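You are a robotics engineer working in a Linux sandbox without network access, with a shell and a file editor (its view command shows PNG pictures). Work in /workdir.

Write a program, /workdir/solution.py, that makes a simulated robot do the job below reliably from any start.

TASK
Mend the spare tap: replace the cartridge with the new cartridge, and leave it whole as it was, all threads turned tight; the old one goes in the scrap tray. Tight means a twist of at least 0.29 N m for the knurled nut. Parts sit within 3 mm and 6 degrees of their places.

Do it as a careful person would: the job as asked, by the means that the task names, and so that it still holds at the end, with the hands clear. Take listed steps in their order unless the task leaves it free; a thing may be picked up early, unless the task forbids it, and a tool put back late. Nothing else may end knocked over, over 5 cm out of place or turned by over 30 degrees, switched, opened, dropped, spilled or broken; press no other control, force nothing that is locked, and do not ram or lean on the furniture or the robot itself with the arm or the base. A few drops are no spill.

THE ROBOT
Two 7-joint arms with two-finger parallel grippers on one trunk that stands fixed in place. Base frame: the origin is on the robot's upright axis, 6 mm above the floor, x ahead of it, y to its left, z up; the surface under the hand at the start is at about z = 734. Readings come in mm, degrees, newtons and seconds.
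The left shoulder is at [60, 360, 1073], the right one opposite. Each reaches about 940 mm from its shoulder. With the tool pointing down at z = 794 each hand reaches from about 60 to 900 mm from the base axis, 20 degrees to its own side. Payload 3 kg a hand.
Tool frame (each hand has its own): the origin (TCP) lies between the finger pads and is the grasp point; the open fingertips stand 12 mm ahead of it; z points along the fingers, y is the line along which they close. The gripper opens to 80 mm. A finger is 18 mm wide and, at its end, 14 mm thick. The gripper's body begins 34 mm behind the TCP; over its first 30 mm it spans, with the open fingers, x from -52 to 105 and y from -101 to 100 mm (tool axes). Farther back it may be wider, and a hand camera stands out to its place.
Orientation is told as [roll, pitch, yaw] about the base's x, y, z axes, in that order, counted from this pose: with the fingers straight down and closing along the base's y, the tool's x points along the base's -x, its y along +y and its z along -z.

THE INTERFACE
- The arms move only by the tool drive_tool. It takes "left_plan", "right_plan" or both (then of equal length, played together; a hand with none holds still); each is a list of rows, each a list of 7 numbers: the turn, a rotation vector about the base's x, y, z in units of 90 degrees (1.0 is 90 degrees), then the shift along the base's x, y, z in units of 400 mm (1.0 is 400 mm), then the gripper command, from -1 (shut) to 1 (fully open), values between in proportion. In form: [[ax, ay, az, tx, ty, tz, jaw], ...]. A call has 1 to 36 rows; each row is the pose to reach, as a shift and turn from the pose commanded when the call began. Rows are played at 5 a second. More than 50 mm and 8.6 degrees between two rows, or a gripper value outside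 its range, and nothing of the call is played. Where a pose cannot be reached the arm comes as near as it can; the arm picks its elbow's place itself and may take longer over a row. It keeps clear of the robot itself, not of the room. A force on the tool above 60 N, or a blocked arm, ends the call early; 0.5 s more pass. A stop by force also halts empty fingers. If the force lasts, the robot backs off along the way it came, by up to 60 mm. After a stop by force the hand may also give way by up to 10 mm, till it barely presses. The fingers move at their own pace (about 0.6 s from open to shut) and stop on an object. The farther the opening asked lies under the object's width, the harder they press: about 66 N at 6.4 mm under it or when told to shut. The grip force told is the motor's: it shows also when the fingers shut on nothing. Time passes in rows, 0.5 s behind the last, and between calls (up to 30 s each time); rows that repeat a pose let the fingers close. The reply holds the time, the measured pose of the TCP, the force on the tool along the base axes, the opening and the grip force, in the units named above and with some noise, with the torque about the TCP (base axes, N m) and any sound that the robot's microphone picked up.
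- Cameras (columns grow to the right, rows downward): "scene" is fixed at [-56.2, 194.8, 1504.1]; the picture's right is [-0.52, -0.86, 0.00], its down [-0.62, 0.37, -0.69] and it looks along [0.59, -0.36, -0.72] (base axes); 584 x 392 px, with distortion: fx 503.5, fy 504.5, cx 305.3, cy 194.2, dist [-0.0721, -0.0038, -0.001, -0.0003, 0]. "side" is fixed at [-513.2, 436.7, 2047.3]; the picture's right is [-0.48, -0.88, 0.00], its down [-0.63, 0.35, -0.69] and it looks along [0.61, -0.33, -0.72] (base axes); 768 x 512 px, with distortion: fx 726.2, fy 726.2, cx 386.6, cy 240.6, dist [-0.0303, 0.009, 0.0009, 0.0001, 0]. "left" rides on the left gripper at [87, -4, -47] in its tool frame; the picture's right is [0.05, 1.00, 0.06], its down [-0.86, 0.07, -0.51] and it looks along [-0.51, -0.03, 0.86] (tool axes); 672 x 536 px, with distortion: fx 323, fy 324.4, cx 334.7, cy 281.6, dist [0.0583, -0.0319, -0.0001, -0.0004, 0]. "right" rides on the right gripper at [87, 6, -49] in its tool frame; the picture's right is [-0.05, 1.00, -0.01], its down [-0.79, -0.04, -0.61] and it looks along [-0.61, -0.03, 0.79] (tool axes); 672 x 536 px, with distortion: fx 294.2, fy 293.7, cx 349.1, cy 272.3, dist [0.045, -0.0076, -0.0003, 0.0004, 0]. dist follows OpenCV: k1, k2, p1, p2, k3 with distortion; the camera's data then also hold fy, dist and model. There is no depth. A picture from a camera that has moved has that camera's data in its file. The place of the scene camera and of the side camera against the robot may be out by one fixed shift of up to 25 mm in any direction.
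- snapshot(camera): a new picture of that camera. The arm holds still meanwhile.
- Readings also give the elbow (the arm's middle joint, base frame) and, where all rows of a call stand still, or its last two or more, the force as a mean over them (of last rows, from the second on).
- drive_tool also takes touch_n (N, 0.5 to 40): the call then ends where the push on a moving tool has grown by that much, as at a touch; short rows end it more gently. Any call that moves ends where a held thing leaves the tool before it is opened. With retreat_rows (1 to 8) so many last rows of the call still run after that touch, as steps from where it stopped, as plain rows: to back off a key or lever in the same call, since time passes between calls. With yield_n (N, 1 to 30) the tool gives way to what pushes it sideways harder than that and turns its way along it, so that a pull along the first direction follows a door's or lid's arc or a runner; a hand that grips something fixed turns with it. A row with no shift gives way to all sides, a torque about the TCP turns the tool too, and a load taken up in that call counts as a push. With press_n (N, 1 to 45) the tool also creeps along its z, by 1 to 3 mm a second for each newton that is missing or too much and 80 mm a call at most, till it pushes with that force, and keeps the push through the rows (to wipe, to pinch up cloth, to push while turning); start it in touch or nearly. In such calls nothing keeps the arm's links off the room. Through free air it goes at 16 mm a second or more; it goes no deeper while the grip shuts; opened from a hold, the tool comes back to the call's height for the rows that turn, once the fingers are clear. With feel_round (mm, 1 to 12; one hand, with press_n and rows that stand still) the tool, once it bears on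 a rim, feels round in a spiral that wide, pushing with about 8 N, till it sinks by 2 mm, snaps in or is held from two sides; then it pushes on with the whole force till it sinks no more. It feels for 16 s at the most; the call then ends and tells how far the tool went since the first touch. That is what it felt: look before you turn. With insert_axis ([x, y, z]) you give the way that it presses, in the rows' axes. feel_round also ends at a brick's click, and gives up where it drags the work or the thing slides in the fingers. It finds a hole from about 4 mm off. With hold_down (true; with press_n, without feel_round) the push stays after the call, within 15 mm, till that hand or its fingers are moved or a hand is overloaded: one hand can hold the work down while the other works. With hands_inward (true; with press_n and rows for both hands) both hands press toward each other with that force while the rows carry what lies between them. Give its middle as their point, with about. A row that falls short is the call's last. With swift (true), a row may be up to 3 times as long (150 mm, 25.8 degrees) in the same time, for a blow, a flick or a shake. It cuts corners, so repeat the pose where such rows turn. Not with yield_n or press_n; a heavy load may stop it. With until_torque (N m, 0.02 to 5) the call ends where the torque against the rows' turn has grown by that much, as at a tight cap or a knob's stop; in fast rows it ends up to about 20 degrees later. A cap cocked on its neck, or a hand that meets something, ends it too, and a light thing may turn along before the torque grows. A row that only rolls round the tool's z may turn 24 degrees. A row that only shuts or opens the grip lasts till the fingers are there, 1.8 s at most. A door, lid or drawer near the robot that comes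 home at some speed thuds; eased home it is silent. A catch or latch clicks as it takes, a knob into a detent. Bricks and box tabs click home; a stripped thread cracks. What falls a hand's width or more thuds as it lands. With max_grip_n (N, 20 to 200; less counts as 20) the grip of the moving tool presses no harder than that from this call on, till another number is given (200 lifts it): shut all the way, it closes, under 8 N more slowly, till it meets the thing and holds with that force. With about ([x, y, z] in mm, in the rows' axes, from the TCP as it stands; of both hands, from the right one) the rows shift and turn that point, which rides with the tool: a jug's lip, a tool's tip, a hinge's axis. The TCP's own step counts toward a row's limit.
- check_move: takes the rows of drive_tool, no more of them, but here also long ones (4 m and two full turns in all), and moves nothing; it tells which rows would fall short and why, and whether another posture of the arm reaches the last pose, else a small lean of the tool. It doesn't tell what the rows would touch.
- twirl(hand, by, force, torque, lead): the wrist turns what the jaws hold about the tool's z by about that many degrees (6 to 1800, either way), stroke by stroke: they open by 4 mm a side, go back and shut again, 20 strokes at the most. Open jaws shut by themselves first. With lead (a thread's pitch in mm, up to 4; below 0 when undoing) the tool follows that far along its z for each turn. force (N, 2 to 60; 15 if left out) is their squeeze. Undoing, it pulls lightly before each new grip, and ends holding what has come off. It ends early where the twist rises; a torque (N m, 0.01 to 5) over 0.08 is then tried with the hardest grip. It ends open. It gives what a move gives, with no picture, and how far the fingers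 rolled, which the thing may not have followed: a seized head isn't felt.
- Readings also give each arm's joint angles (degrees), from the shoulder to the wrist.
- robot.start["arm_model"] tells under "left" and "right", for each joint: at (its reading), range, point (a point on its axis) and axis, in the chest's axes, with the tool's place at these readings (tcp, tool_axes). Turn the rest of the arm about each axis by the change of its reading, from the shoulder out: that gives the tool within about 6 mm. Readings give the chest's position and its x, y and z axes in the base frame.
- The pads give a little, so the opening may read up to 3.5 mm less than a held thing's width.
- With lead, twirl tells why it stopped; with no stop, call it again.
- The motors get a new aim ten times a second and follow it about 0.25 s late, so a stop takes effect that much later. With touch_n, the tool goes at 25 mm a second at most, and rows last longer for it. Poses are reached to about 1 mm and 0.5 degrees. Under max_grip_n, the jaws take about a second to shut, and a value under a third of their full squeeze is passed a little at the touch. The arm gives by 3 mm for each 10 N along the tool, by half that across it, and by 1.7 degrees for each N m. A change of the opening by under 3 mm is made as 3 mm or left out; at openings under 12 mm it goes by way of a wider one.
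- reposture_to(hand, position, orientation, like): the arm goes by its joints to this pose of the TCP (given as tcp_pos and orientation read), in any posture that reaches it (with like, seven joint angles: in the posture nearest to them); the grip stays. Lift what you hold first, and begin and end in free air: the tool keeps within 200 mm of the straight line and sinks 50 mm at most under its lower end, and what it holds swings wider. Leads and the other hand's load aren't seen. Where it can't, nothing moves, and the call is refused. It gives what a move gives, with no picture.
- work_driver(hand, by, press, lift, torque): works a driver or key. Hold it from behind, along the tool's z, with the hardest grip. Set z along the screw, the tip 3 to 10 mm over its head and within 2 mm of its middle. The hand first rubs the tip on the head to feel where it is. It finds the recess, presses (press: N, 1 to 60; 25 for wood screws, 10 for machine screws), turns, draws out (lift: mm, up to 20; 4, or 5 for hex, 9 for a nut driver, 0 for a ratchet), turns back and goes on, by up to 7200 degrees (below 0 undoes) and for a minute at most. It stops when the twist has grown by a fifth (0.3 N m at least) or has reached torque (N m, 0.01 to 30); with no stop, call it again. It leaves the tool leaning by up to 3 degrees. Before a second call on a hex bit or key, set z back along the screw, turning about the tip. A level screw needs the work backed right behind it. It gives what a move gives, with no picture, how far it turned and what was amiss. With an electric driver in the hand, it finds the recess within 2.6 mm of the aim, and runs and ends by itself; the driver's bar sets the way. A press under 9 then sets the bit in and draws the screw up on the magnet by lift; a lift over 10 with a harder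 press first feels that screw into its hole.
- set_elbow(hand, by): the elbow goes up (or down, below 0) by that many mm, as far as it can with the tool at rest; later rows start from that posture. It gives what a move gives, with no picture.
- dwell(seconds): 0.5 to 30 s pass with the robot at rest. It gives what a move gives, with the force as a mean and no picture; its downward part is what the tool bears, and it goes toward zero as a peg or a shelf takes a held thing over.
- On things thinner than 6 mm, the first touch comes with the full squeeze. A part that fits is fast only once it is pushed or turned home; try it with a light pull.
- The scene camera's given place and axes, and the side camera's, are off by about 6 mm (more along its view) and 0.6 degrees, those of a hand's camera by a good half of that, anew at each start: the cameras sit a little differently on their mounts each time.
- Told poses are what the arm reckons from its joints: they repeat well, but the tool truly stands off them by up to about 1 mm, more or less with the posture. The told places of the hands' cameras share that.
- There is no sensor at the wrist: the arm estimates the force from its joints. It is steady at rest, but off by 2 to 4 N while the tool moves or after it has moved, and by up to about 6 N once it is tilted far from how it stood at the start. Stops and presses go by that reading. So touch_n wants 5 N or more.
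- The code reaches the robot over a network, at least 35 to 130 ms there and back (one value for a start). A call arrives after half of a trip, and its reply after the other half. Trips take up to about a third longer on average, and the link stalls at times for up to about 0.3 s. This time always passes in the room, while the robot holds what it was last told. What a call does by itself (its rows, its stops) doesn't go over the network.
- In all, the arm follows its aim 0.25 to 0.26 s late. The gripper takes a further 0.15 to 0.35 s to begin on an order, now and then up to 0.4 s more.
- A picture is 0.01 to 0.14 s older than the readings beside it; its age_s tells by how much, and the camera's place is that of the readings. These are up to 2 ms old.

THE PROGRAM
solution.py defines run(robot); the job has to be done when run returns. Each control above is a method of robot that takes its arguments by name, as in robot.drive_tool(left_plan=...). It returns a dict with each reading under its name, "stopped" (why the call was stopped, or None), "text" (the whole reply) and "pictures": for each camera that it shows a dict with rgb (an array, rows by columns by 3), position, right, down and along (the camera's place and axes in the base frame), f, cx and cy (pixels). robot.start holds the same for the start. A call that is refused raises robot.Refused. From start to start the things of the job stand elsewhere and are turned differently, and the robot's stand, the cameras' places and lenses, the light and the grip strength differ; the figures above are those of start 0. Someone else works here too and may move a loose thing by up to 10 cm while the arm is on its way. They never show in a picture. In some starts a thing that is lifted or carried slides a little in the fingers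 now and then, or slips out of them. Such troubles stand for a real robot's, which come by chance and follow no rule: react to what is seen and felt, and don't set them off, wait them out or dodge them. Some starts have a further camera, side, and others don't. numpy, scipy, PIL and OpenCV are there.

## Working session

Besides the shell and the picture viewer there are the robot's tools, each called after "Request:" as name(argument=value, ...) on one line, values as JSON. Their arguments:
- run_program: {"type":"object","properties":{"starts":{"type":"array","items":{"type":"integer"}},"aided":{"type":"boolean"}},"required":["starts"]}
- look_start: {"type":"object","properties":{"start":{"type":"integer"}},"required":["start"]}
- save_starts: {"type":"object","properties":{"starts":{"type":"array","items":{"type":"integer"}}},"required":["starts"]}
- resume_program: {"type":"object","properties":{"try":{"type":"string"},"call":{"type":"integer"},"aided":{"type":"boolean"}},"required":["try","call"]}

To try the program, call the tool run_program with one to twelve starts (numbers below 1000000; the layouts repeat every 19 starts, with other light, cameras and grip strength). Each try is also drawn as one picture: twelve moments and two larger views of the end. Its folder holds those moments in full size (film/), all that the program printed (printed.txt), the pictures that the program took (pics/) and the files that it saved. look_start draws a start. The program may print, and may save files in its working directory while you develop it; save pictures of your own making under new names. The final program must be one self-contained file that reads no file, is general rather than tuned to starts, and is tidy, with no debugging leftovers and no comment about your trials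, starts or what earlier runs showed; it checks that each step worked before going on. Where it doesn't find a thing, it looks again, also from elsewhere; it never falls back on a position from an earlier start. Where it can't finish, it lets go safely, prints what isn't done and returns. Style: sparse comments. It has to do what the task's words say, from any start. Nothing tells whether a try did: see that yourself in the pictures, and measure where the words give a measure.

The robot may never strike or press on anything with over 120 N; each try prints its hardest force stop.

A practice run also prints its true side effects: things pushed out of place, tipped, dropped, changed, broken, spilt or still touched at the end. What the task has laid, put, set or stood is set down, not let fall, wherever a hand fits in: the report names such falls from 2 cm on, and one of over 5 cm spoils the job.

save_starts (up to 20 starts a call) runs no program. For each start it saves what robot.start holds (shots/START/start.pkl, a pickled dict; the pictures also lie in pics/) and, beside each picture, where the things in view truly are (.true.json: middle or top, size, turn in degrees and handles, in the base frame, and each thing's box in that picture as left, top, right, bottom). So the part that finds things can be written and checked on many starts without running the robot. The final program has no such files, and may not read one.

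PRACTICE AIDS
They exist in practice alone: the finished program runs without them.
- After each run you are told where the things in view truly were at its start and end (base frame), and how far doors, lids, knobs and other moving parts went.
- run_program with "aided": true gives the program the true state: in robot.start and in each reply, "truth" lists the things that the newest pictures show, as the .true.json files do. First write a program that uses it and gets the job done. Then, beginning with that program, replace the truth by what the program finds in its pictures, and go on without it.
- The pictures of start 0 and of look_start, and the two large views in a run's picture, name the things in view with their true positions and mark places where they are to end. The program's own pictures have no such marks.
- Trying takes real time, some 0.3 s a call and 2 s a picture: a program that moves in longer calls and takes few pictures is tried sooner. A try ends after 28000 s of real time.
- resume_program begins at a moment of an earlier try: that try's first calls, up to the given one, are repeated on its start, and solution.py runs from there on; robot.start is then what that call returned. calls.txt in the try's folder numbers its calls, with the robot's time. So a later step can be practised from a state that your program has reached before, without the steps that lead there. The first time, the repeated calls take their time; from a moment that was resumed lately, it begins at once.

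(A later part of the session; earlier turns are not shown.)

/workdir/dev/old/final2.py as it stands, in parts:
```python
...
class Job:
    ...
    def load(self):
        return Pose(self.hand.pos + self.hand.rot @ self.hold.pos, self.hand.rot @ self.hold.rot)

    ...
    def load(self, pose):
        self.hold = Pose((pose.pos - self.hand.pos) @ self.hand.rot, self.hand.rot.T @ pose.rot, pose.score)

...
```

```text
truly, parts that move: cream gift box tuck flap turns from 90 (shut) to 0 (open) degrees: -0 at the start, -0 to -0 on the way, -0 at the end; cream gift box lid turns from 90 (shut) to 0 (open) degrees: -0 at the start, -0 to -0 on the way, -0 at the end; cream gift box right lid wing turns from 90 (shut) to 0 (open) degrees: 0 at the start, 0 to 0 on the way, 0 at the end; cream gift box right back ear turns from 90 (shut) to 0 (open) degrees: 0 at the start, 0 to 0 on the way, 0 at the end; cream gift box right inner wall turns from 90 (shut) to 0 (open) degrees: 0 at the start, 0 to 0 on the way, 0 at the end; cream gift box right wall top turns from 90 (shut) to 0 (open) degrees: 0 at the start, 0 to 0 on the way, 0 at the end; cream gift box right outer wall turns from 90 (shut) to 0 (open) degrees: -0 at the start, -0 to -0 on the way, -0 at the end; cream gift box back wall turns from 90 (shut) to 0 (open) degrees: -0 at the start, -0 to -0 on the way, -0 at the end
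Trying to fit the ring: it was no longer there.
The nut is tightened with 1.10 N m.
The tap is mended.

start 2007: the program ran to its end; ended at 646 s after 368 calls; force stops 0; side effects: none; picture: runs/035_start2007/film.png
truly, at the start (base frame, mm): new cartridge middle [557.0, -199.0, 771.0], turned 114.0 degrees; cover dome middle [468.0, -54.0, 832.0], turned -94.0 degrees; mixer handle middle [437.0, -52.0, 871.0], turned -94.0 degrees; scrap top [368.0, 64.0, 738.0], turned -145.0 degrees; pink soap bottle middle [536.0, -374.0, 783.0], turned -115.0 degrees; green soap bottle middle [607.0, -450.0, 783.0], turned -83.0 degrees; pink pump head middle [465.0, -494.0, 745.0], turned -119.0 degrees; palm brush middle [361.0, -357.0, 769.0], turned -77.0 degrees; scrap tray middle [368.0, 64.0, 747.0], turned -145.0 degrees; cream gift box right front ear middle [480.0, 291.0, 736.0], turned to -0.0 degrees (shut 90.0, open 0.0); spare tap leaflet middle [747.0, -56.0, 867.0], turned -94.0 degrees; cream gift box right inner wall middle [591.0, 291.0, 736.0], turned to 0.0 degrees (shut 90.0, open 0.0); cream gift box right wall top middle [570.0, 315.0, 736.0], turned to 0.0 degrees (shut 90.0, open 0.0); cream gift box right outer wall middle [549.0, 340.0, 736.0], turned to -0.0 degrees (shut 90.0, open 0.0); soap holder middle [533.0, -658.0, 749.0], turned -76.0 degrees
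truly, at the end (base frame, mm): new cartridge middle [467.0, -54.0, 834.0], turned -94.0 degrees; cover dome middle [468.0, -54.0, 832.0], turned -94.0 degrees; mixer handle middle [437.0, -52.0, 871.0], turned -94.0 degrees; cartridge middle [365.0, 64.0, 775.0], turned -96.0 degrees; scrap top [368.0, 63.0, 738.0], turned -145.0 degrees; cream gift box left inner wall middle [348.0, 574.0, 736.0], turned to 0.0 degrees (shut 90.0, open 0.0); cream gift box left wall top middle [368.0, 550.0, 736.0], turned to 0.0 degrees (shut 90.0, open 0.0); cream gift box left outer wall middle [389.0, 526.0, 736.0], turned to -0.0 degrees (shut 90.0, open 0.0); cream gift box left front ear middle [331.0, 465.0, 736.0], turned to -0.0 degrees (shut 90.0, open 0.0); drip grid middle [363.0, -635.0, 746.0], turned -78.0 degrees; palm brush middle [361.0, -357.0, 769.0], turned -77.0 degrees; pink pump head middle [465.0, -494.0, 745.0], turned -119.0 degrees; cream gift box left back ear middle [458.0, 575.0, 736.0], turned to 0.0 degrees (shut 90.0, open 0.0)
truly, parts that move: cream gift box right front ear turns from 90 (shut) to 0 (open) degrees: -0 at the start, -0 to -0 on the way, -0 at the end; cream gift box right inner wall turns from 90 (shut) to 0 (open) degrees: 0 at the start, 0 to 0 on the way, 0 at the end; cream gift box right wall top turns from 90 (shut) to 0 (open) degrees: 0 at the start, 0 to 0 on the way, 0 at the end; cream gift box right outer wall turns from 90 (shut) to 0 (open) degrees: -0 at the start, -0 to -0 on the way, -0 at the end; cream gift box front wall turns from 90 (shut) to 0 (open) degrees: 0 at the start, 0 to 0 on the way, 0 at the end; cream gift box right back ear turns from 90 (shut) to 0 (open) degrees: 0 at the start, 0 to 0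 on the way, 0 at the end; cream gift box left front ear turns from 90 (shut) to 0 (open) degrees: -0 at the start, -0 to -0 on the way, -0 at the end; cream gift box back wall turns from 90 (shut) to 0 (open) degrees: -0 at the start, -0 to -0 on the way, -0 at the end
The nut is tightened with 1.04 N m.
The tap is mended.

start 2008: the program ran to its end; ended at 640 s after 356 calls; force stops 0; side effects: none; picture: runs/035_start2008/film.png
truly, at the start (base frame, mm): new cartridge middle [478.0, 142.0, 770.0], turned 151.0 degrees; cover dome middle [461.0, 54.0, 831.0], turned -85.0 degrees; mixer handle middle [430.0, 51.0, 870.0], turned -85.0 degrees; scrap top [484.0, -85.0, 738.0], turned -97.0 degrees; spare tap leaflet middle [679.0, 142.0, 867.0], turned -83.0 degrees; cream gift box right lid wing middle [556.0, 509.0, 735.0], turned to 0.0 degrees (shut 90.0, open 0.0); pink soap bottle middle [691.0, -238.0, 783.0], turned -70.0 degrees; cream gift box right back ear middle [470.0, 496.0, 735.0], turned to 0.0 degrees (shut 90.0, open 0.0); green soap bottle middle [667.0, -340.0, 783.0], turned -44.0 degrees; cream gift box right inner wall middle [388.0, 422.0, 735.0], turned to 0.0 degrees (shut 90.0, open 0.0); cream gift box right wall top middle [387.0, 454.0, 735.0], turned to 0.0 degrees (shut 90.0, open 0.0); cream gift box right outer wall middle [386.0, 486.0, 735.0], turned to -0.0 degrees (shut 90.0, open 0.0); cream gift box lid middle [553.0, 612.0, 735.0], turned to -0.0 degrees (shut 90.0, open 0.0); cream gift box tuck flap middle [633.0, 614.0, 735.0], turned to -0.0 degrees (shut 90.0, open 0.0); pink pump head middle [523.0, -314.0, 745.0], turned -53.0 degrees; gift box leaflet middle [807.0, 630.0, 866.0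], turned -85.0 degrees
truly, at the end (base frame, mm): new cartridge middle [460.0, 53.0, 833.0], turned -85.0 degrees; cover dome middle [461.0, 54.0, 831.0], turned -85.0 degrees; mixer handle middle [430.0, 51.0, 870.0], turned -85.0 degrees; cartridge middle [477.0, -83.0, 774.0], turned -87.0 degrees; scrap top [484.0, -85.0, 738.0], turned -97.0 degrees; cream gift box right front ear middle [302.0, 492.0, 735.0], turned to -0.0 degrees (shut 90.0, open 0.0); cream gift box front wall middle [298.0, 607.0, 735.0], turned to 0.0 degrees (shut 90.0, open 0.0); cream gift box right outer wall middle [386.0, 486.0, 735.0], turned to -0.0 degrees (shut 90.0, open 0.0); cream gift box middle [384.0, 609.0, 735.0], turned -89.0 degrees; cream gift box right wall top middle [387.0, 454.0, 735.0], turned to 0.0 degrees (shut 90.0, open 0.0); cream gift box right inner wall middle [388.0, 422.0, 735.0], turned to 0.0 degrees (shut 90.0, open 0.0); cream gift box right back ear middle [470.0, 496.0, 735.0], turned to 0.0 degrees (shut 90.0, open 0.0); cream gift box back wall middle [469.0, 611.0, 735.0], turned to -0.0 degrees (shut 90.0, open 0.0); drip grid middle [498.0, -479.0, 746.0], turned -83.0 degrees
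truly, parts that move: cream gift box right lid wing turns from 90 (shut) to 0 (open) degrees: 0 at the start, 0 to 0 on the way, 0 at the end; cream gift box right back ear turns from 90 (shut) to 0 (open) degrees: 0 at the start, 0 to 0 on the way, 0 at the end; cream gift box right inner wall turns from 90 (shut) to 0 (open) degrees: 0 at the start, 0 to 0 on the way, 0 at the end; cream gift box right wall top turns from 90 (shut) to 0 (open) degrees: 0 at the start, 0 to 0 on the way, 0 at the end; cream gift box right outer wall turns from 90 (shut) to 0 (open) degrees: -0 at the start, -0 to -0 on the way, -0 at the end; cream gift box lid turns from 90 (shut) to 0 (open) degrees: -0 at the start, -0 to -0 on the way, -0 at the end; cream gift box tuck flap turns from 90 (shut) to 0 (open) degrees: -0 at the start, -0 to -0 on the way, -0 at the end; cream gift box back wall turns from 90 (shut) to 0 (open) degrees: -0 at the start, -0 to -0 on the way, -0 at the end
The nut is tightened with 1.03 N m.
The tap is mended.

start 2009: the program ran to its end; ended at 688 s after 378 calls; force stops 0; side effects: none; picture: runs/035_start2009/film.png
truly, at the start (base frame, mm): new cartridge middle [574.0, 56.0, 770.0], turned -49.0 degrees; cover dome middle [488.0, -25.0, 830.0], turned -96.0 degrees; mixer handle middle [457.0, -22.0, 869.0], turned -96.0 degrees; scrap top [493.0, -172.0, 738.0], turned -82.0 degrees; pink soap bottle middle [610.0, -340.0, 783.0], turned -108.0 degrees; cream gift box right lid wing middle [643.0, 385.0, 735.0], turned to 0.0 degrees (shut 90.0, open 0.0); spare tap leaflet middle [797.0, -27.0, 867.0], turned -113.0 degrees; cream gift box right back ear middle [557.0, 368.0, 735.0], turned to 0.0 degrees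 (shut 90.0, open 0.0); green soap bottle middle [602.0, -439.0, 783.0], turned -64.0 degrees; cream gift box right inner wall middle [478.0, 290.0, 735.0], turned to 0.0 degrees (shut 90.0, open 0.0); cream gift box right wall top middle [476.0, 322.0, 735.0], turned to 0.0 degrees (shut 90.0, open 0.0); pink pump head middle [497.0, -374.0, 745.0], turned -124.0 degrees; cream gift box right outer wall middle [474.0, 354.0, 735.0], turned to -0.0 degrees (shut 90.0, open 0.0); scrap tray middle [493.0, -172.0, 746.0], turned -82.0 degrees; palm brush middle [400.0, -317.0, 771.0], turned -90.0 degrees; cream gift box lid middle [635.0, 488.0, 735.0], turned to -0.0 degrees (shut 90.0, open 0.0)
truly, at the end (base frame, mm): new cartridge middle [486.0, -25.0, 833.0], turned -96.0 degrees; cover dome middle [488.0, -25.0, 830.0], turned -95.0 degrees; mixer handle middle [457.0, -22.0, 869.0], turned -96.0 degrees; cartridge middle [492.0, -170.0, 774.0], turned -92.0 degrees; scrap top [493.0, -172.0, 738.0], turned -82.0 degrees; drip grid middle [396.0, -575.0, 745.0], turned -103.0 degrees; cream gift box left front ear middle [375.0, 586.0, 735.0], turned to -0.0 degrees (shut 90.0, open 0.0); cream gift box front wall middle [381.0, 471.0, 735.0], turned to 0.0 degrees (shut 90.0, open 0.0); cream gift box left outer wall middle [458.0, 599.0, 735.0], turned to -0.0 degrees (shut 90.0, open 0.0); cream gift box middle [466.0, 477.0, 735.0], turned -86.0 degrees; cream gift box left wall top middle [456.0, 631.0, 735.0], turned to 0.0 degrees (shut 90.0, open 0.0)
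truly, parts that move: cream gift box right lid wing turns from 90 (shut) to 0 (open) degrees: 0 at the start, 0 to 0 on the way, 0 at the end; cream gift box right back ear turns from 90 (shut) to 0 (open) degrees: 0 at the start, 0 to 0 on the way, 0 at the end; cream gift box right inner wall turns from 90 (shut) to 0 (open) degrees: 0 at the start, 0 to 0 on the way, 0 at the end; cream gift box right wall top turns from 90 (shut) to 0 (open) degrees: 0 at the start, 0 to 0 on the way, 0 at the end; cream gift box right outer wall turns from 90 (shut) to 0 (open) degrees: -0 at the start, -0 to -0 on the way, -0 at the end; cream gift box lid turns from 90 (shut) to 0 (open) degrees: -0 at the start, -0 to -0 on the way, -0 at the end; cream gift box right front ear turns from 90 (shut) to 0 (open) degrees: -0 at the start, -0 to -0 on the way, -0 at the end; cream gift box front wall turns from 90 (shut) to 0 (open) degrees: 0 at the start, 0 to 0 on the way, 0 at the end
The nut is tightened with 0.82 N m.
The tap is mended.

start 2010: the program ran to its end; ended at 632 s after 346 calls; force stops 0; side effects: none; picture: runs/035_start2010/film.png
truly, at the start (base frame, mm): new cartridge middle [537.0, 101.0, 769.0], turned 77.0 degrees; cover dome middle [468.0, 35.0, 833.0], turned -89.0 degrees; mixer handle middle [436.0, 34.0, 874.0], turned -89.0 degrees; scrap top [493.0, -90.0, 736.0], turned -102.0 degrees; pink soap bottle middle [646.0, -282.0, 781.0], turned -81.0 degrees; palm brush middle [505.0, -261.0, 768.0], turned -77.0 degrees; green soap bottle middle [579.0, -379.0, 781.0], turned -73.0 degrees; pink pump head middle [479.0, -325.0, 742.0], turned -100.0 degrees; cream gift box right lid wing middle [503.0, 316.0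, 733.0], turned to 0.0 degrees (shut 90.0, open 0.0); cream gift box tuck flap middle [621.0, 371.0, 733.0], turned to -0.0 degrees (shut 90.0, open 0.0); cream gift box lid middle [550.0, 408.0, 733.0], turned to -0.0 degrees (shut 90.0, open 0.0); scrap tray middle [493.0, -90.0, 744.0], turned -102.0 degrees; cream gift box back wall middle [475.0, 447.0, 733.0], turned to -0.0 degrees (shut 90.0, open 0.0); cream gift box right back ear middle [421.0, 346.0, 733.0], turned to 0.0 degrees (shut 90.0, open 0.0); cream gift box left lid wing middle [598.0, 499.0, 733.0], turned to 0.0 degrees (shut 90.0, open 0.0); cream gift box left back ear middle [527.0, 549.0, 733.0], turned to 0.0 degrees (shut 90.0, open 0.0)
truly, at the end (base frame, mm): new cartridge middle [467.0, 34.0, 836.0], turned -89.0 degrees; cover dome middle [468.0, 35.0, 833.0], turned -89.0 degrees; mixer handle middle [436.0, 34.0, 874.0], turned -89.0 degrees; cartridge middle [491.0, -90.0, 773.0], turned -89.0 degrees; scrap top [493.0, -90.0, 736.0], turned -102.0 degrees; cream gift box front wall middle [324.0, 526.0, 733.0], turned to 0.0 degrees (shut 90.0, open 0.0); cream gift box middle [399.0, 486.0, 733.0], turned -118.0 degrees; drip grid middle [421.0, -497.0, 742.0], turned -92.0 degrees; cream gift box right front ear middle [272.0, 424.0, 733.0], turned to -0.0 degrees (shut 90.0, open 0.0); cream gift box right outer wall middle [343.0, 378.0, 733.0], turned to -0.0 degrees (shut 90.0, open 0.0)
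truly, parts that move: cream gift box right lid wing turns from 90 (shut) to 0 (open) degrees: 0 at the start, 0 to 0 on the way, 0 at the end; cream gift box tuck flap turns from 90 (shut) to 0 (open) degrees: -0 at the start, -0 to -0 on the way, -0 at the end; cream gift box lid turns from 90 (shut) to 0 (open) degrees: -0 at the start, -0 to -0 on the way, -0 at the end; cream gift box back wall turns from 90 (shut) to 0 (open) degrees: -0 at the start, -0 to -0 on the way, -0 at the end; cream gift box right back ear turns from 90 (shut) to 0 (open) degrees: 0 at the start, 0 to 0 on the way, 0 at the end; cream gift box left lid wing turns from 90 (shut) to 0 (open) degrees: 0 at the start, 0 to 0 on the way, 0 at the end; cream gift box left back ear turns from 90 (shut) to 0 (open) degrees: 0 at the start, 0 to 0 on the way, 0 at the end; cream gift box right outer wall turns from 90 (shut) to 0 (open) degrees: -0 at the start, -0 to -0 on the way, -0 at the end
The nut is tightened with 1.25 N m.
The tap is mended.

start 2011: the program ran to its end; ended at 691 s after 360 calls; force stops 0; side effects: none; picture: runs/035_start2011/film.png
truly, at the start (base frame, mm): new cartridge middle [398.0, 258.0, 787.0], turned 142.0 degrees; cover dome middle [454.0, 110.0, 851.0], turned -83.0 degrees; mixer handle middle [422.0, 106.0, 892.0], turned -83.0 degrees; scrap top [512.0, -29.0, 753.0], turned -97.0 degrees; palm brush middle [504.0, -184.0, 783.0], turned -33.0 degrees; scrap tray middle [512.0, -29.0, 761.0], turned -97.0 degrees; pink soap bottle middle [670.0, -184.0, 798.0], turned -109.0 degrees; spare tap leaflet middle [693.0, 237.0, 882.0], turned -82.0 degrees; pink pump head middle [551.0, -244.0, 760.0], turned -88.0 degrees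; green soap bottle middle [657.0, -270.0, 798.0], turned -65.0 degrees; cream gift box right inner wall middle [478.0, 518.0, 750.0], turned to 0.0 degrees (shut 90.0, open 0.0); cream gift box right wall top middle [460.0, 544.0, 750.0], turned to 0.0 degrees (shut 90.0, open 0.0); cream gift box right outer wall middle [442.0, 571.0, 750.0], turned to -0.0 degrees (shut 90.0, open 0.0); cream gift box right front ear middle [368.0, 530.0, 750.0], turned to -0.0 degrees (shut 90.0, open 0.0); cream gift box right back ear middle [508.0, 625.0, 750.0], turned to 0.0 degrees (shut 90.0, open 0.0)
truly, at the end (base frame, mm): new cartridge middle [453.0, 110.0, 854.0], turned -83.0 degrees; cover dome middle [454.0, 110.0, 851.0], turned -83.0 degrees; mixer handle middle [422.0, 106.0, 892.0], turned -83.0 degrees; cartridge middle [510.0, -28.0, 791.0], turned -83.0 degrees; scrap top [512.0, -29.0, 753.0], turned -97.0 degrees; cream gift box right front ear middle [368.0, 530.0, 750.0], turned to -0.0 degrees (shut 90.0, open 0.0); cream gift box front wall middle [303.0, 625.0, 750.0], turned to 0.0 degrees (shut 90.0, open 0.0); cream gift box right outer wall middle [442.0, 571.0, 750.0], turned to -0.0 degrees (shut 90.0, open 0.0); cream gift box right wall top middle [460.0, 544.0, 750.0], turned to 0.0 degrees (shut 90.0, open 0.0); cream gift box middle [374.0, 673.0, 750.0], turned -56.0 degrees; cream gift box right inner wall middle [478.0, 518.0, 750.0], turned to 0.0 degrees (shut 90.0, open 0.0); drip grid middle [495.0, -515.0, 759.0], turned -108.0 degrees; cream gift box right back ear middle [508.0, 625.0, 750.0], turned to 0.0 degrees (shut 90.0, open 0.0); cream gift box left front ear middle [240.0, 721.0, 750.0], turned to -0.0 degrees (shut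 90.0, open 0.0)
truly, parts that move: cream gift box right inner wall turns from 90 (shut) to 0 (open) degrees: 0 at the start, 0 to 0 on the way, 0 at the end; cream gift box right wall top turns from 90 (shut) to 0 (open) degrees: 0 at the start, 0 to 0 on the way, 0 at the end; cream gift box right outer wall turns from 90 (shut) to 0 (open) degrees: -0 at the start, -0 to -0 on the way, -0 at the end; cream gift box right front ear turns from 90 (shut) to 0 (open) degrees: -0 at the start, -0 to -0 on the way, -0 at the end; cream gift box right back ear turns from 90 (shut) to 0 (open) degrees: 0 at the start, 0 to 0 on the way, 0 at the end; cream gift box front wall turns from 90 (shut) to 0 (open) degrees: 0 at the start, 0 to 0 on the way, 0 at the end; cream gift box left front ear turns from 90 (shut) to 0 (open) degrees: -0 at the start, -0 to -0 on the way, -0 at the end
The nut is tightened with 0.91 N m.
The tap is mended.
```

View /workdir/runs/035_start2004/film.png

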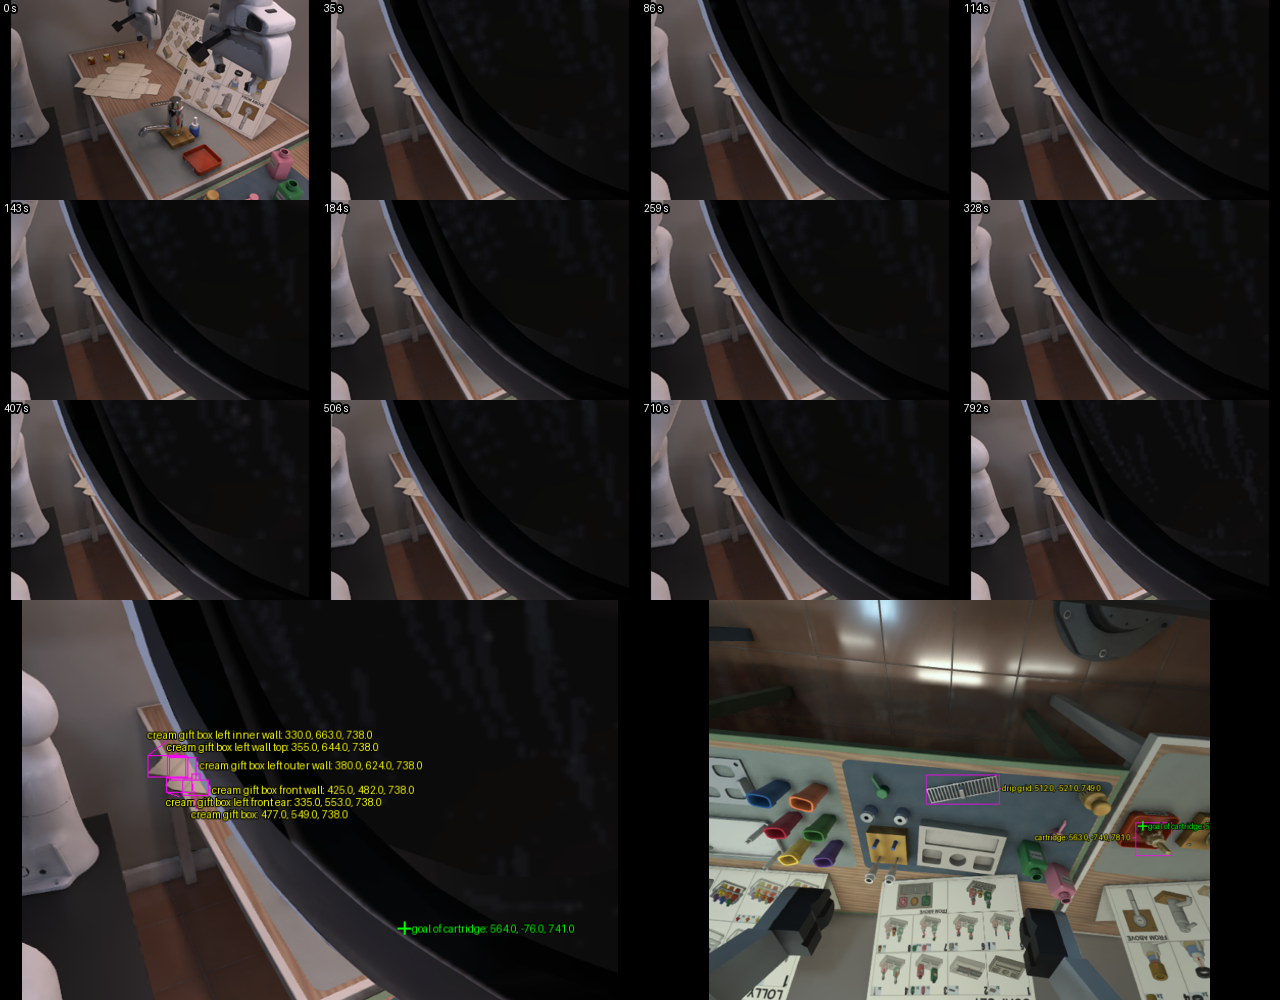

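```bash
cd /workdir && ls runs/035_start2004 && ls runs/035_start2004/pics | wc -l && cat runs/035_start2004/printed.txt && grep -n -i "left the tool\|thud\|heard" runs/035_start2004/calls.txt | head -20; head -5 runs/035_start2004/calls.txt | cut -c1-300
```

```text
calls.txt
film
film.png
pics
printed.txt
solution.py
170
Trying to fit the nut: it slipped out of the fingers.
The nut is tightened with 1.02 N m.
The tap is mended.
1 2.4 s drive_tool
2 3.2 s drive_tool
3 4.3 s drive_tool
4 4.5 s snapshot
5 5.9 s drive_tool
```

```bash
cd /workdir && ls runs/035_start2004/pics | tail -8; cat dev/mont.py | head -30
```

```text
422_left.json
422_left.png
446_left.json
446_left.png
448_left.json
448_left.png
449_left.json
449_left.png
#!/usr/bin/env python3
"""mont.py out cols scale [crop l,t,r,b | -] [rot] files..."""
import sys, pickle, numpy as np, cv2
out, cols, sc, crop = sys.argv[1], int(sys.argv[2]), float(sys.argv[3]), sys.argv[4]
fs = sys.argv[5:]
flip = fs[0] == 'rot'
if flip: fs = fs[1:]
ims = []
for f in fs:
    if f.endswith('pkl'):
        d = pickle.load(open(f, 'rb'))
        im = cv2.imdecode(d['png'], 1) if 'png' in d else d['rgb'][..., ::-1]
    else: im = cv2.imread(f)
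    if crop != '-':
        l, t, r, b = map(int, crop.split(',')); im = im[t:b, l:r]
    if flip: im = im[::-1, ::-1]
    im = cv2.resize(np.ascontiguousarray(im), None, fx=sc, fy=sc, interpolation=cv2.INTER_CUBIC if sc > 1 else cv2.INTER_AREA)
    cv2.putText(im, '/'.join(f.split('/')[-2:])[:-4][-28:], (3, 12), 0, 0.4, (0, 255, 255), 1)
    ims.append(im)
h = max(i.shape[0] for i in ims); w = max(i.shape[1] for i in ims)
W = np.zeros((h * ((len(ims) + cols - 1) // cols), w * cols, 3), np.uint8)
for i, im in enumerate(ims): W[i // cols * h:i // cols * h + im.shape[0], i % cols * w:i % cols * w + im.shape[1]] = im
cv2.imwrite(out, W)
```

```bash
cd /workdir && fs=""; for d in runs/035_start20*; do f=$(ls $d/pics/*_left.png | sort -V | tail -1); fs="$fs $f"; done; python3 dev/mont.py my/end035.png 4 0.55 - rot $fs
```

```text
(no output)
```

View /workdir/my/end035.png

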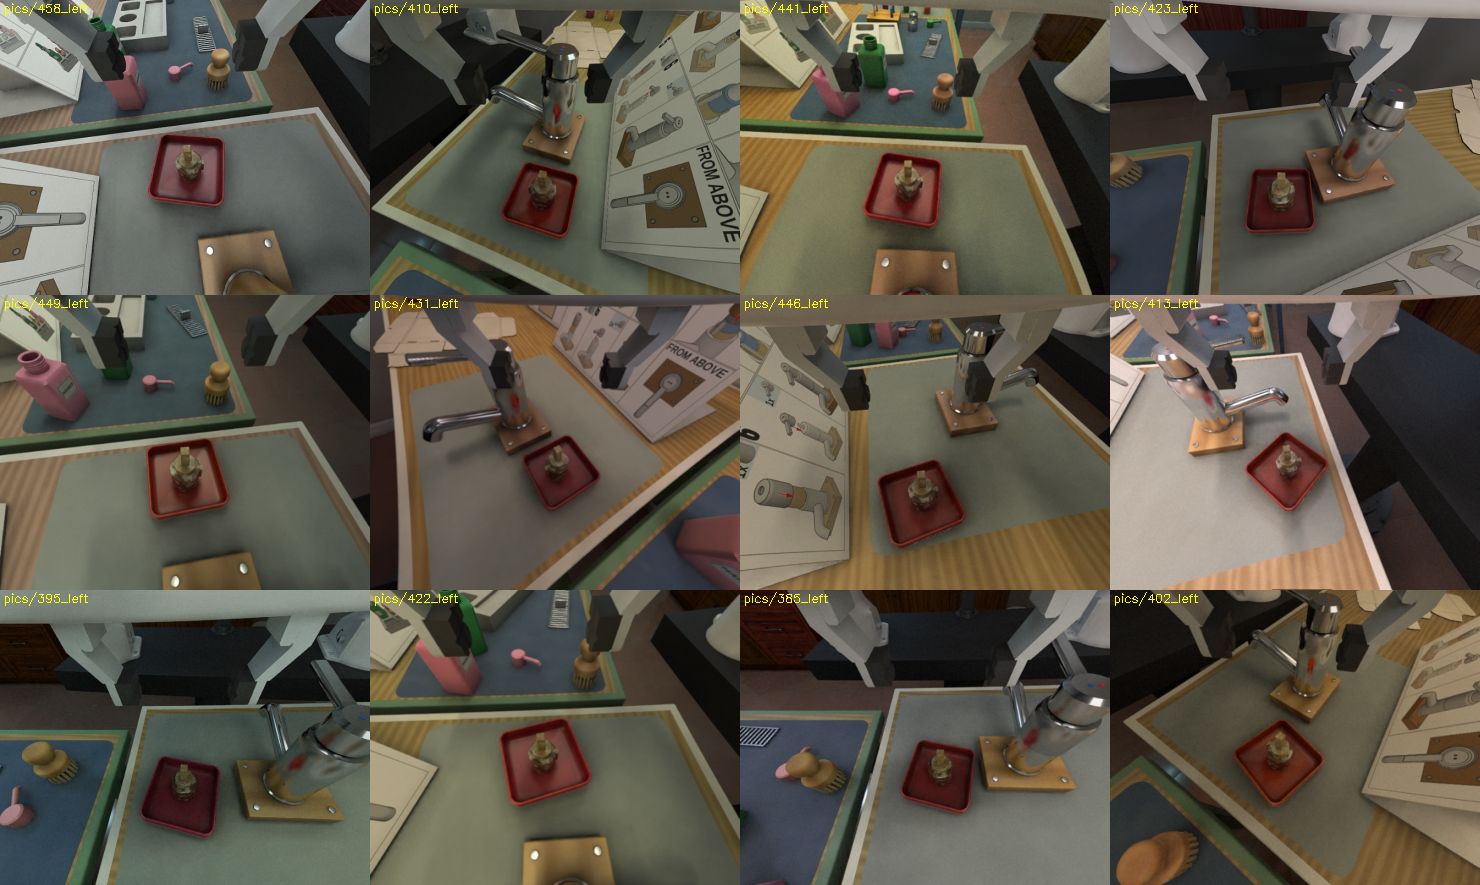

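```bash
cd /workdir && cat > dev/hidden.py <<'E'
#!/usr/bin/env python3
"""hidden.py out runs... : the pictures of the fitted ring and the tightened nut"""
import sys, glob, json, os, numpy as np, cv2
rows = []
for d in sys.argv[2:]:
    ns = sorted(int(os.path.basename(f).split('_')[0]) for f in glob.glob(d + '/pics/*_left.png'))
    cams = {n: json.load(open(f'{d}/pics/{n:03d}_left.json')) for n in ns}
    half = [k for k in range(1, len(ns)) if ns[k] > 0.55 * ns[-1]]
    k = max(half, key=lambda k: ns[k] - ns[k - 1])
    eye = np.array(cams[ns[k]]['position'])
    same = [n for n in ns[:k - 1] if np.linalg.norm((np.array(cams[n]['position']) - eye)[:2]) < 6]
    ims = []
    for n in (same[-1], ns[k]):
        im = cv2.imread(f'{d}/pics/{n:03d}_left.png')[60:360, 230:450][::-1, ::-1].copy()
        cv2.putText(im, f'{d[-4:]}:{n}', (3, 12), 0, 0.4, (0, 255, 255), 1)
        ims.append(im)
    rows.append(np.hstack(ims))
while len(rows) % 3: rows.append(0 * rows[0])
cv2.imwrite(sys.argv[1], np.vstack([np.hstack(rows[i:i + 3]) for i in range(0, len(rows), 3)]))
E
python3 dev/hidden.py my/hid035.png runs/035_start20*
```

```text
(no output)
```

View /workdir/my/hid035.png

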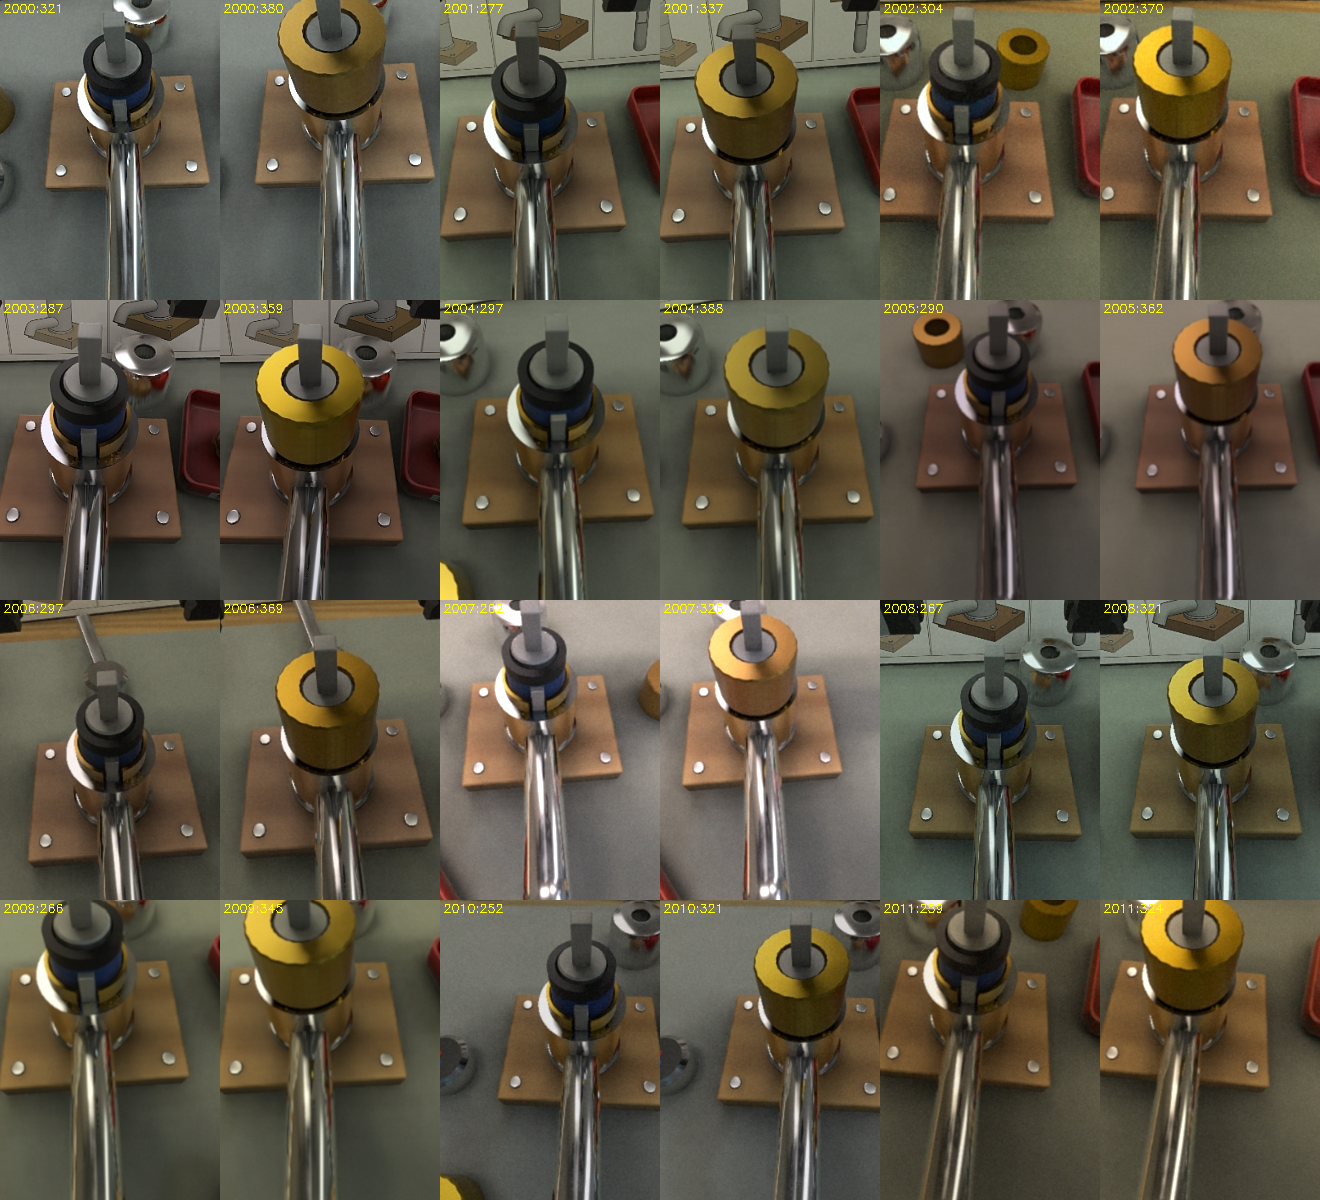

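Request:
run_program(starts=[2012,2013,2014,2015,2016,2017,2018,2019,2020,2021,2022,2023])

```text
start 2012: the program ran to its end; ended at 737 s after 401 calls; force stops 0; side effects: none; picture: runs/036_start2012/film.png
truly, at the start (base frame, mm): new cartridge middle [572.0, 162.0, 783.0], turned -83.0 degrees; cover dome middle [575.0, -39.0, 852.0], turned -92.0 degrees; mixer handle middle [540.0, -38.0, 896.0], turned -92.0 degrees; scrap top [608.0, -187.0, 747.0], turned -87.0 degrees; cream gift box right inner wall middle [530.0, 220.0, 744.0], turned to 0.0 degrees (shut 90.0, open 0.0); cream gift box right wall top middle [534.0, 252.0, 744.0], turned to 0.0 degrees (shut 90.0, open 0.0); scrap tray middle [608.0, -187.0, 755.0], turned -87.0 degrees; cream gift box right outer wall middle [539.0, 284.0, 744.0], turned to -0.0 degrees (shut 90.0, open 0.0); pink soap bottle middle [739.0, -352.0, 792.0], turned -45.0 degrees; palm brush middle [505.0, -391.0, 777.0], turned -89.0 degrees; cream gift box right front ear middle [457.0, 303.0, 744.0], turned to -0.0 degrees (shut 90.0, open 0.0); cream gift box right back ear middle [623.0, 280.0, 744.0], turned to 0.0 degrees (shut 90.0, open 0.0); green soap bottle middle [674.0, -438.0, 792.0], turned -97.0 degrees; pink pump head middle [579.0, -408.0, 753.0], turned -125.0 degrees; cream gift box right lid wing middle [710.0, 279.0, 744.0], turned to 0.0 degrees (shut 90.0, open 0.0); cream gift box middle [556.0, 405.0, 744.0], turned -98.0 degrees
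truly, at the end (base frame, mm): new cartridge middle [574.0, -39.0, 854.0], turned -91.0 degrees; cover dome middle [575.0, -39.0, 852.0], turned -92.0 degrees; mixer handle middle [540.0, -38.0, 896.0], turned -92.0 degrees; cartridge middle [599.0, -181.0, 787.0], turned -102.0 degrees; scrap top [608.0, -187.0, 747.0], turned -87.0 degrees; cream gift box left front ear middle [489.0, 531.0, 744.0], turned to -0.0 degrees (shut 90.0, open 0.0); palm brush middle [505.0, -391.0, 777.0], turned -89.0 degrees; drip grid middle [503.0, -609.0, 755.0], turned -80.0 degrees; cream gift box front wall middle [472.0, 417.0, 744.0], turned to 0.0 degrees (shut 90.0, open 0.0)
truly, parts that move: cream gift box right inner wall turns from 90 (shut) to 0 (open) degrees: 0 at the start, 0 to 0 on the way, 0 at the end; cream gift box right wall top turns from 90 (shut) to 0 (open) degrees: 0 at the start, 0 to 0 on the way, 0 at the end; cream gift box right outer wall turns from 90 (shut) to 0 (open) degrees: -0 at the start, -0 to -0 on the way, -0 at the end; cream gift box right front ear turns from 90 (shut) to 0 (open) degrees: -0 at the start, -0 to -0 on the way, -0 at the end; cream gift box right back ear turns from 90 (shut) to 0 (open) degrees: 0 at the start, 0 to 0 on the way, 0 at the end; cream gift box right lid wing turns from 90 (shut) to 0 (open) degrees: 0 at the start, 0 to 0 on the way, 0 at the end; cream gift box front wall turns from 90 (shut) to 0 (open) degrees: 0 at the start, 0 to 0 on the way, 0 at the end; cream gift box back wall turns from 90 (shut) to 0 (open) degrees: -0 at the start, -0 to -0 on the way, -0 at the end
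The nut is tightened with 1.10 N m.
The tap is mended.

start 2013: the program ran to its end; ended at 798 s after 431 calls; force stops 0; side effects: none; picture: runs/036_start2013/film.png
truly, at the start (base frame, mm): new cartridge middle [433.0, 328.0, 771.0], turned 89.0 degrees; cover dome middle [431.0, 106.0, 832.0], turned -83.0 degrees; mixer handle middle [401.0, 102.0, 870.0], turned -83.0 degrees; scrap top [491.0, -49.0, 739.0], turned -78.0 degrees; spare tap leaflet middle [678.0, 162.0, 868.0], turned -90.0 degrees; pink soap bottle middle [636.0, -190.0, 784.0], turned -68.0 degrees; scrap tray middle [491.0, -49.0, 748.0], turned -78.0 degrees; cream gift box right lid wing middle [478.0, 437.0, 736.0], turned to 0.0 degrees (shut 90.0, open 0.0); pink pump head middle [537.0, -231.0, 746.0], turned -74.0 degrees; cream gift box right back ear middle [400.0, 475.0, 736.0], turned to 0.0 degrees (shut 90.0, open 0.0); green soap bottle middle [602.0, -289.0, 784.0], turned -77.0 degrees; cream gift box right inner wall middle [290.0, 463.0, 736.0], turned to 0.0 degrees (shut 90.0, open 0.0); cream gift box right wall top middle [308.0, 490.0, 736.0], turned to 0.0 degrees (shut 90.0, open 0.0); cream gift box right outer wall middle [326.0, 516.0, 736.0], turned to -0.0 degrees (shut 90.0, open 0.0); cream gift box lid middle [535.0, 523.0, 736.0], turned to -0.0 degrees (shut 90.0, open 0.0); cream gift box back wall middle [465.0, 570.0, 736.0], turned to -0.0 degrees (shut 90.0, open 0.0)
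truly, at the end (base frame, mm): new cartridge middle [430.0, 106.0, 834.0], turned -84.0 degrees; cover dome middle [431.0, 106.0, 832.0], turned -83.0 degrees; mixer handle middle [401.0, 102.0, 870.0], turned -83.0 degrees; cartridge middle [488.0, -50.0, 775.0], turned -84.0 degrees; scrap top [491.0, -49.0, 739.0], turned -78.0 degrees; cream gift box right outer wall middle [326.0, 516.0, 736.0], turned to -0.0 degrees (shut 90.0, open 0.0); cream gift box right wall top middle [308.0, 490.0, 736.0], turned to 0.0 degrees (shut 90.0, open 0.0); cream gift box right front ear middle [260.0, 570.0, 736.0], turned to -0.0 degrees (shut 90.0, open 0.0); cream gift box right inner wall middle [290.0, 463.0, 736.0], turned to 0.0 degrees (shut 90.0, open 0.0); cream gift box right back ear middle [400.0, 475.0, 736.0], turned to 0.0 degrees (shut 90.0, open 0.0); cream gift box middle [395.0, 618.0, 736.0], turned -124.0 degrees; cream gift box front wall middle [324.0, 666.0, 736.0], turned to 0.0 degrees (shut 90.0, open 0.0); cream gift box back wall middle [465.0, 570.0, 736.0], turned to -0.0 degrees (shut 90.0, open 0.0); drip grid middle [475.0, -433.0, 746.0], turned -83.0 degrees
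truly, parts that move: cream gift box right lid wing turns from 90 (shut) to 0 (open) degrees: 0 at the start, 0 to 0 on the way, 0 at the end; cream gift box right back ear turns from 90 (shut) to 0 (open) degrees: 0 at the start, 0 to 0 on the way, 0 at the end; cream gift box right inner wall turns from 90 (shut) to 0 (open) degrees: 0 at the start, 0 to 0 on the way, 0 at the end; cream gift box right wall top turns from 90 (shut) to 0 (open) degrees: 0 at the start, 0 to 0 on the way, 0 at the end; cream gift box right outer wall turns from 90 (shut) to 0 (open) degrees: -0 at the start, -0 to -0 on the way, -0 at the end; cream gift box lid turns from 90 (shut) to 0 (open) degrees: -0 at the start, -0 to -0 on the way, -0 at the end; cream gift box back wall turns from 90 (shut) to 0 (open) degrees: -0 at the start, -0 to -0 on the way, -0 at the end; cream gift box tuck flap turns from 90 (shut) to 0 (open) degrees: -0 at the start, -0 to -0 on the way, -0 at the end
The nut is tightened with 0.97 N m.
Trying to fit the handle: it was no longer there.
The tap is mended.

start 2014: the program ran to its end; ended at 750 s after 398 calls; force stops 0; side effects: none; picture: runs/036_start2014/film.png
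truly, at the start (base frame, mm): new cartridge middle [444.0, 91.0, 773.0], turned 89.0 degrees; cover dome middle [448.0, -40.0, 838.0], turned -83.0 degrees; mixer handle middle [415.0, -44.0, 879.0], turned -83.0 degrees; scrap top [497.0, -175.0, 738.0], turned -88.0 degrees; spare tap leaflet middle [698.0, 37.0, 867.0], turned -65.0 degrees; pink soap bottle middle [646.0, -333.0, 783.0], turned -78.0 degrees; green soap bottle middle [613.0, -425.0, 783.0], turned -81.0 degrees; pink pump head middle [542.0, -385.0, 745.0], turned -64.0 degrees; gift box leaflet middle [774.0, 545.0, 867.0], turned -83.0 degrees; palm brush middle [410.0, -367.0, 769.0], turned -88.0 degrees; cream gift box tuck flap middle [560.0, 468.0, 736.0], turned to -0.0 degrees (shut 90.0, open 0.0); cream gift box lid middle [481.0, 459.0, 736.0], turned to -0.0 degrees (shut 90.0, open 0.0); scrap tray middle [497.0, -175.0, 746.0], turned -88.0 degrees
truly, at the end (base frame, mm): new cartridge middle [446.0, -41.0, 840.0], turned -83.0 degrees; cover dome middle [448.0, -40.0, 838.0], turned -83.0 degrees; mixer handle middle [415.0, -44.0, 879.0], turned -83.0 degrees; cartridge middle [495.0, -175.0, 777.0], turned -81.0 degrees; scrap top [497.0, -175.0, 738.0], turned -88.0 degrees; cream gift box left outer wall middle [298.0, 560.0, 736.0], turned to -0.0 degrees (shut 90.0, open 0.0); cream gift box left back ear middle [382.0, 562.0, 736.0], turned to 0.0 degrees (shut 90.0, open 0.0); cream gift box left wall top middle [294.0, 592.0, 736.0], turned to 0.0 degrees (shut 90.0, open 0.0); cream gift box left inner wall middle [290.0, 624.0, 736.0], turned to 0.0 degrees (shut 90.0, open 0.0); cream gift box middle [313.0, 438.0, 736.0], turned -83.0 degrees; cream gift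 box back wall middle [398.0, 449.0, 736.0], turned to -0.0 degrees (shut 90.0, open 0.0); cream gift box left front ear middle [215.0, 542.0, 736.0], turned to -0.0 degrees (shut 90.0, open 0.0); palm brush middle [410.0, -367.0, 769.0], turned -88.0 degrees; drip grid middle [461.0, -584.0, 746.0], turned -55.0 degrees; cream gift box left lid wing middle [469.0, 561.0, 736.0], turned to 0.0 degrees (shut 90.0, open 0.0); cream gift box front wall middle [228.0, 428.0, 736.0], turned to 0.0 degrees (shut 90.0, open 0.0)
truly, parts that move: cream gift box tuck flap turns from 90 (shut) to 0 (open) degrees: -0 at the start, -0 to -0 on the way, -0 at the end; cream gift box lid turns from 90 (shut) to 0 (open) degrees: -0 at the start, -0 to -0 on the way, -0 at the end; cream gift box right inner wall turns from 90 (shut) to 0 (open) degrees: 0 at the start, 0 to 0 on the way, 0 at the end; cream gift box right wall top turns from 90 (shut) to 0 (open) degrees: 0 at the start, 0 to 0 on the way, 0 at the end; cream gift box right outer wall turns from 90 (shut) to 0 (open) degrees: -0 at the start, -0 to -0 on the way, -0 at the end; cream gift box back wall turns from 90 (shut) to 0 (open) degrees: -0 at the start, -0 to -0 on the way, -0 at the end; cream gift box right front ear turns from 90 (shut) to 0 (open) degrees: -0 at the start, -0 to -0 on the way, -0 at the end; cream gift box front wall turns from 90 (shut) to 0 (open) degrees: 0 at the start, 0 to 0 on the way, 0 at the end
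Trying to fit the new cartridge: it slipped out of the fingers.
The nut is tightened with 1.39 N m.
The tap is mended.

start 2015: the program ran to its end; ended at 689 s after 374 calls; force stops 0; side effects: none; picture: runs/036_start2015/film.png
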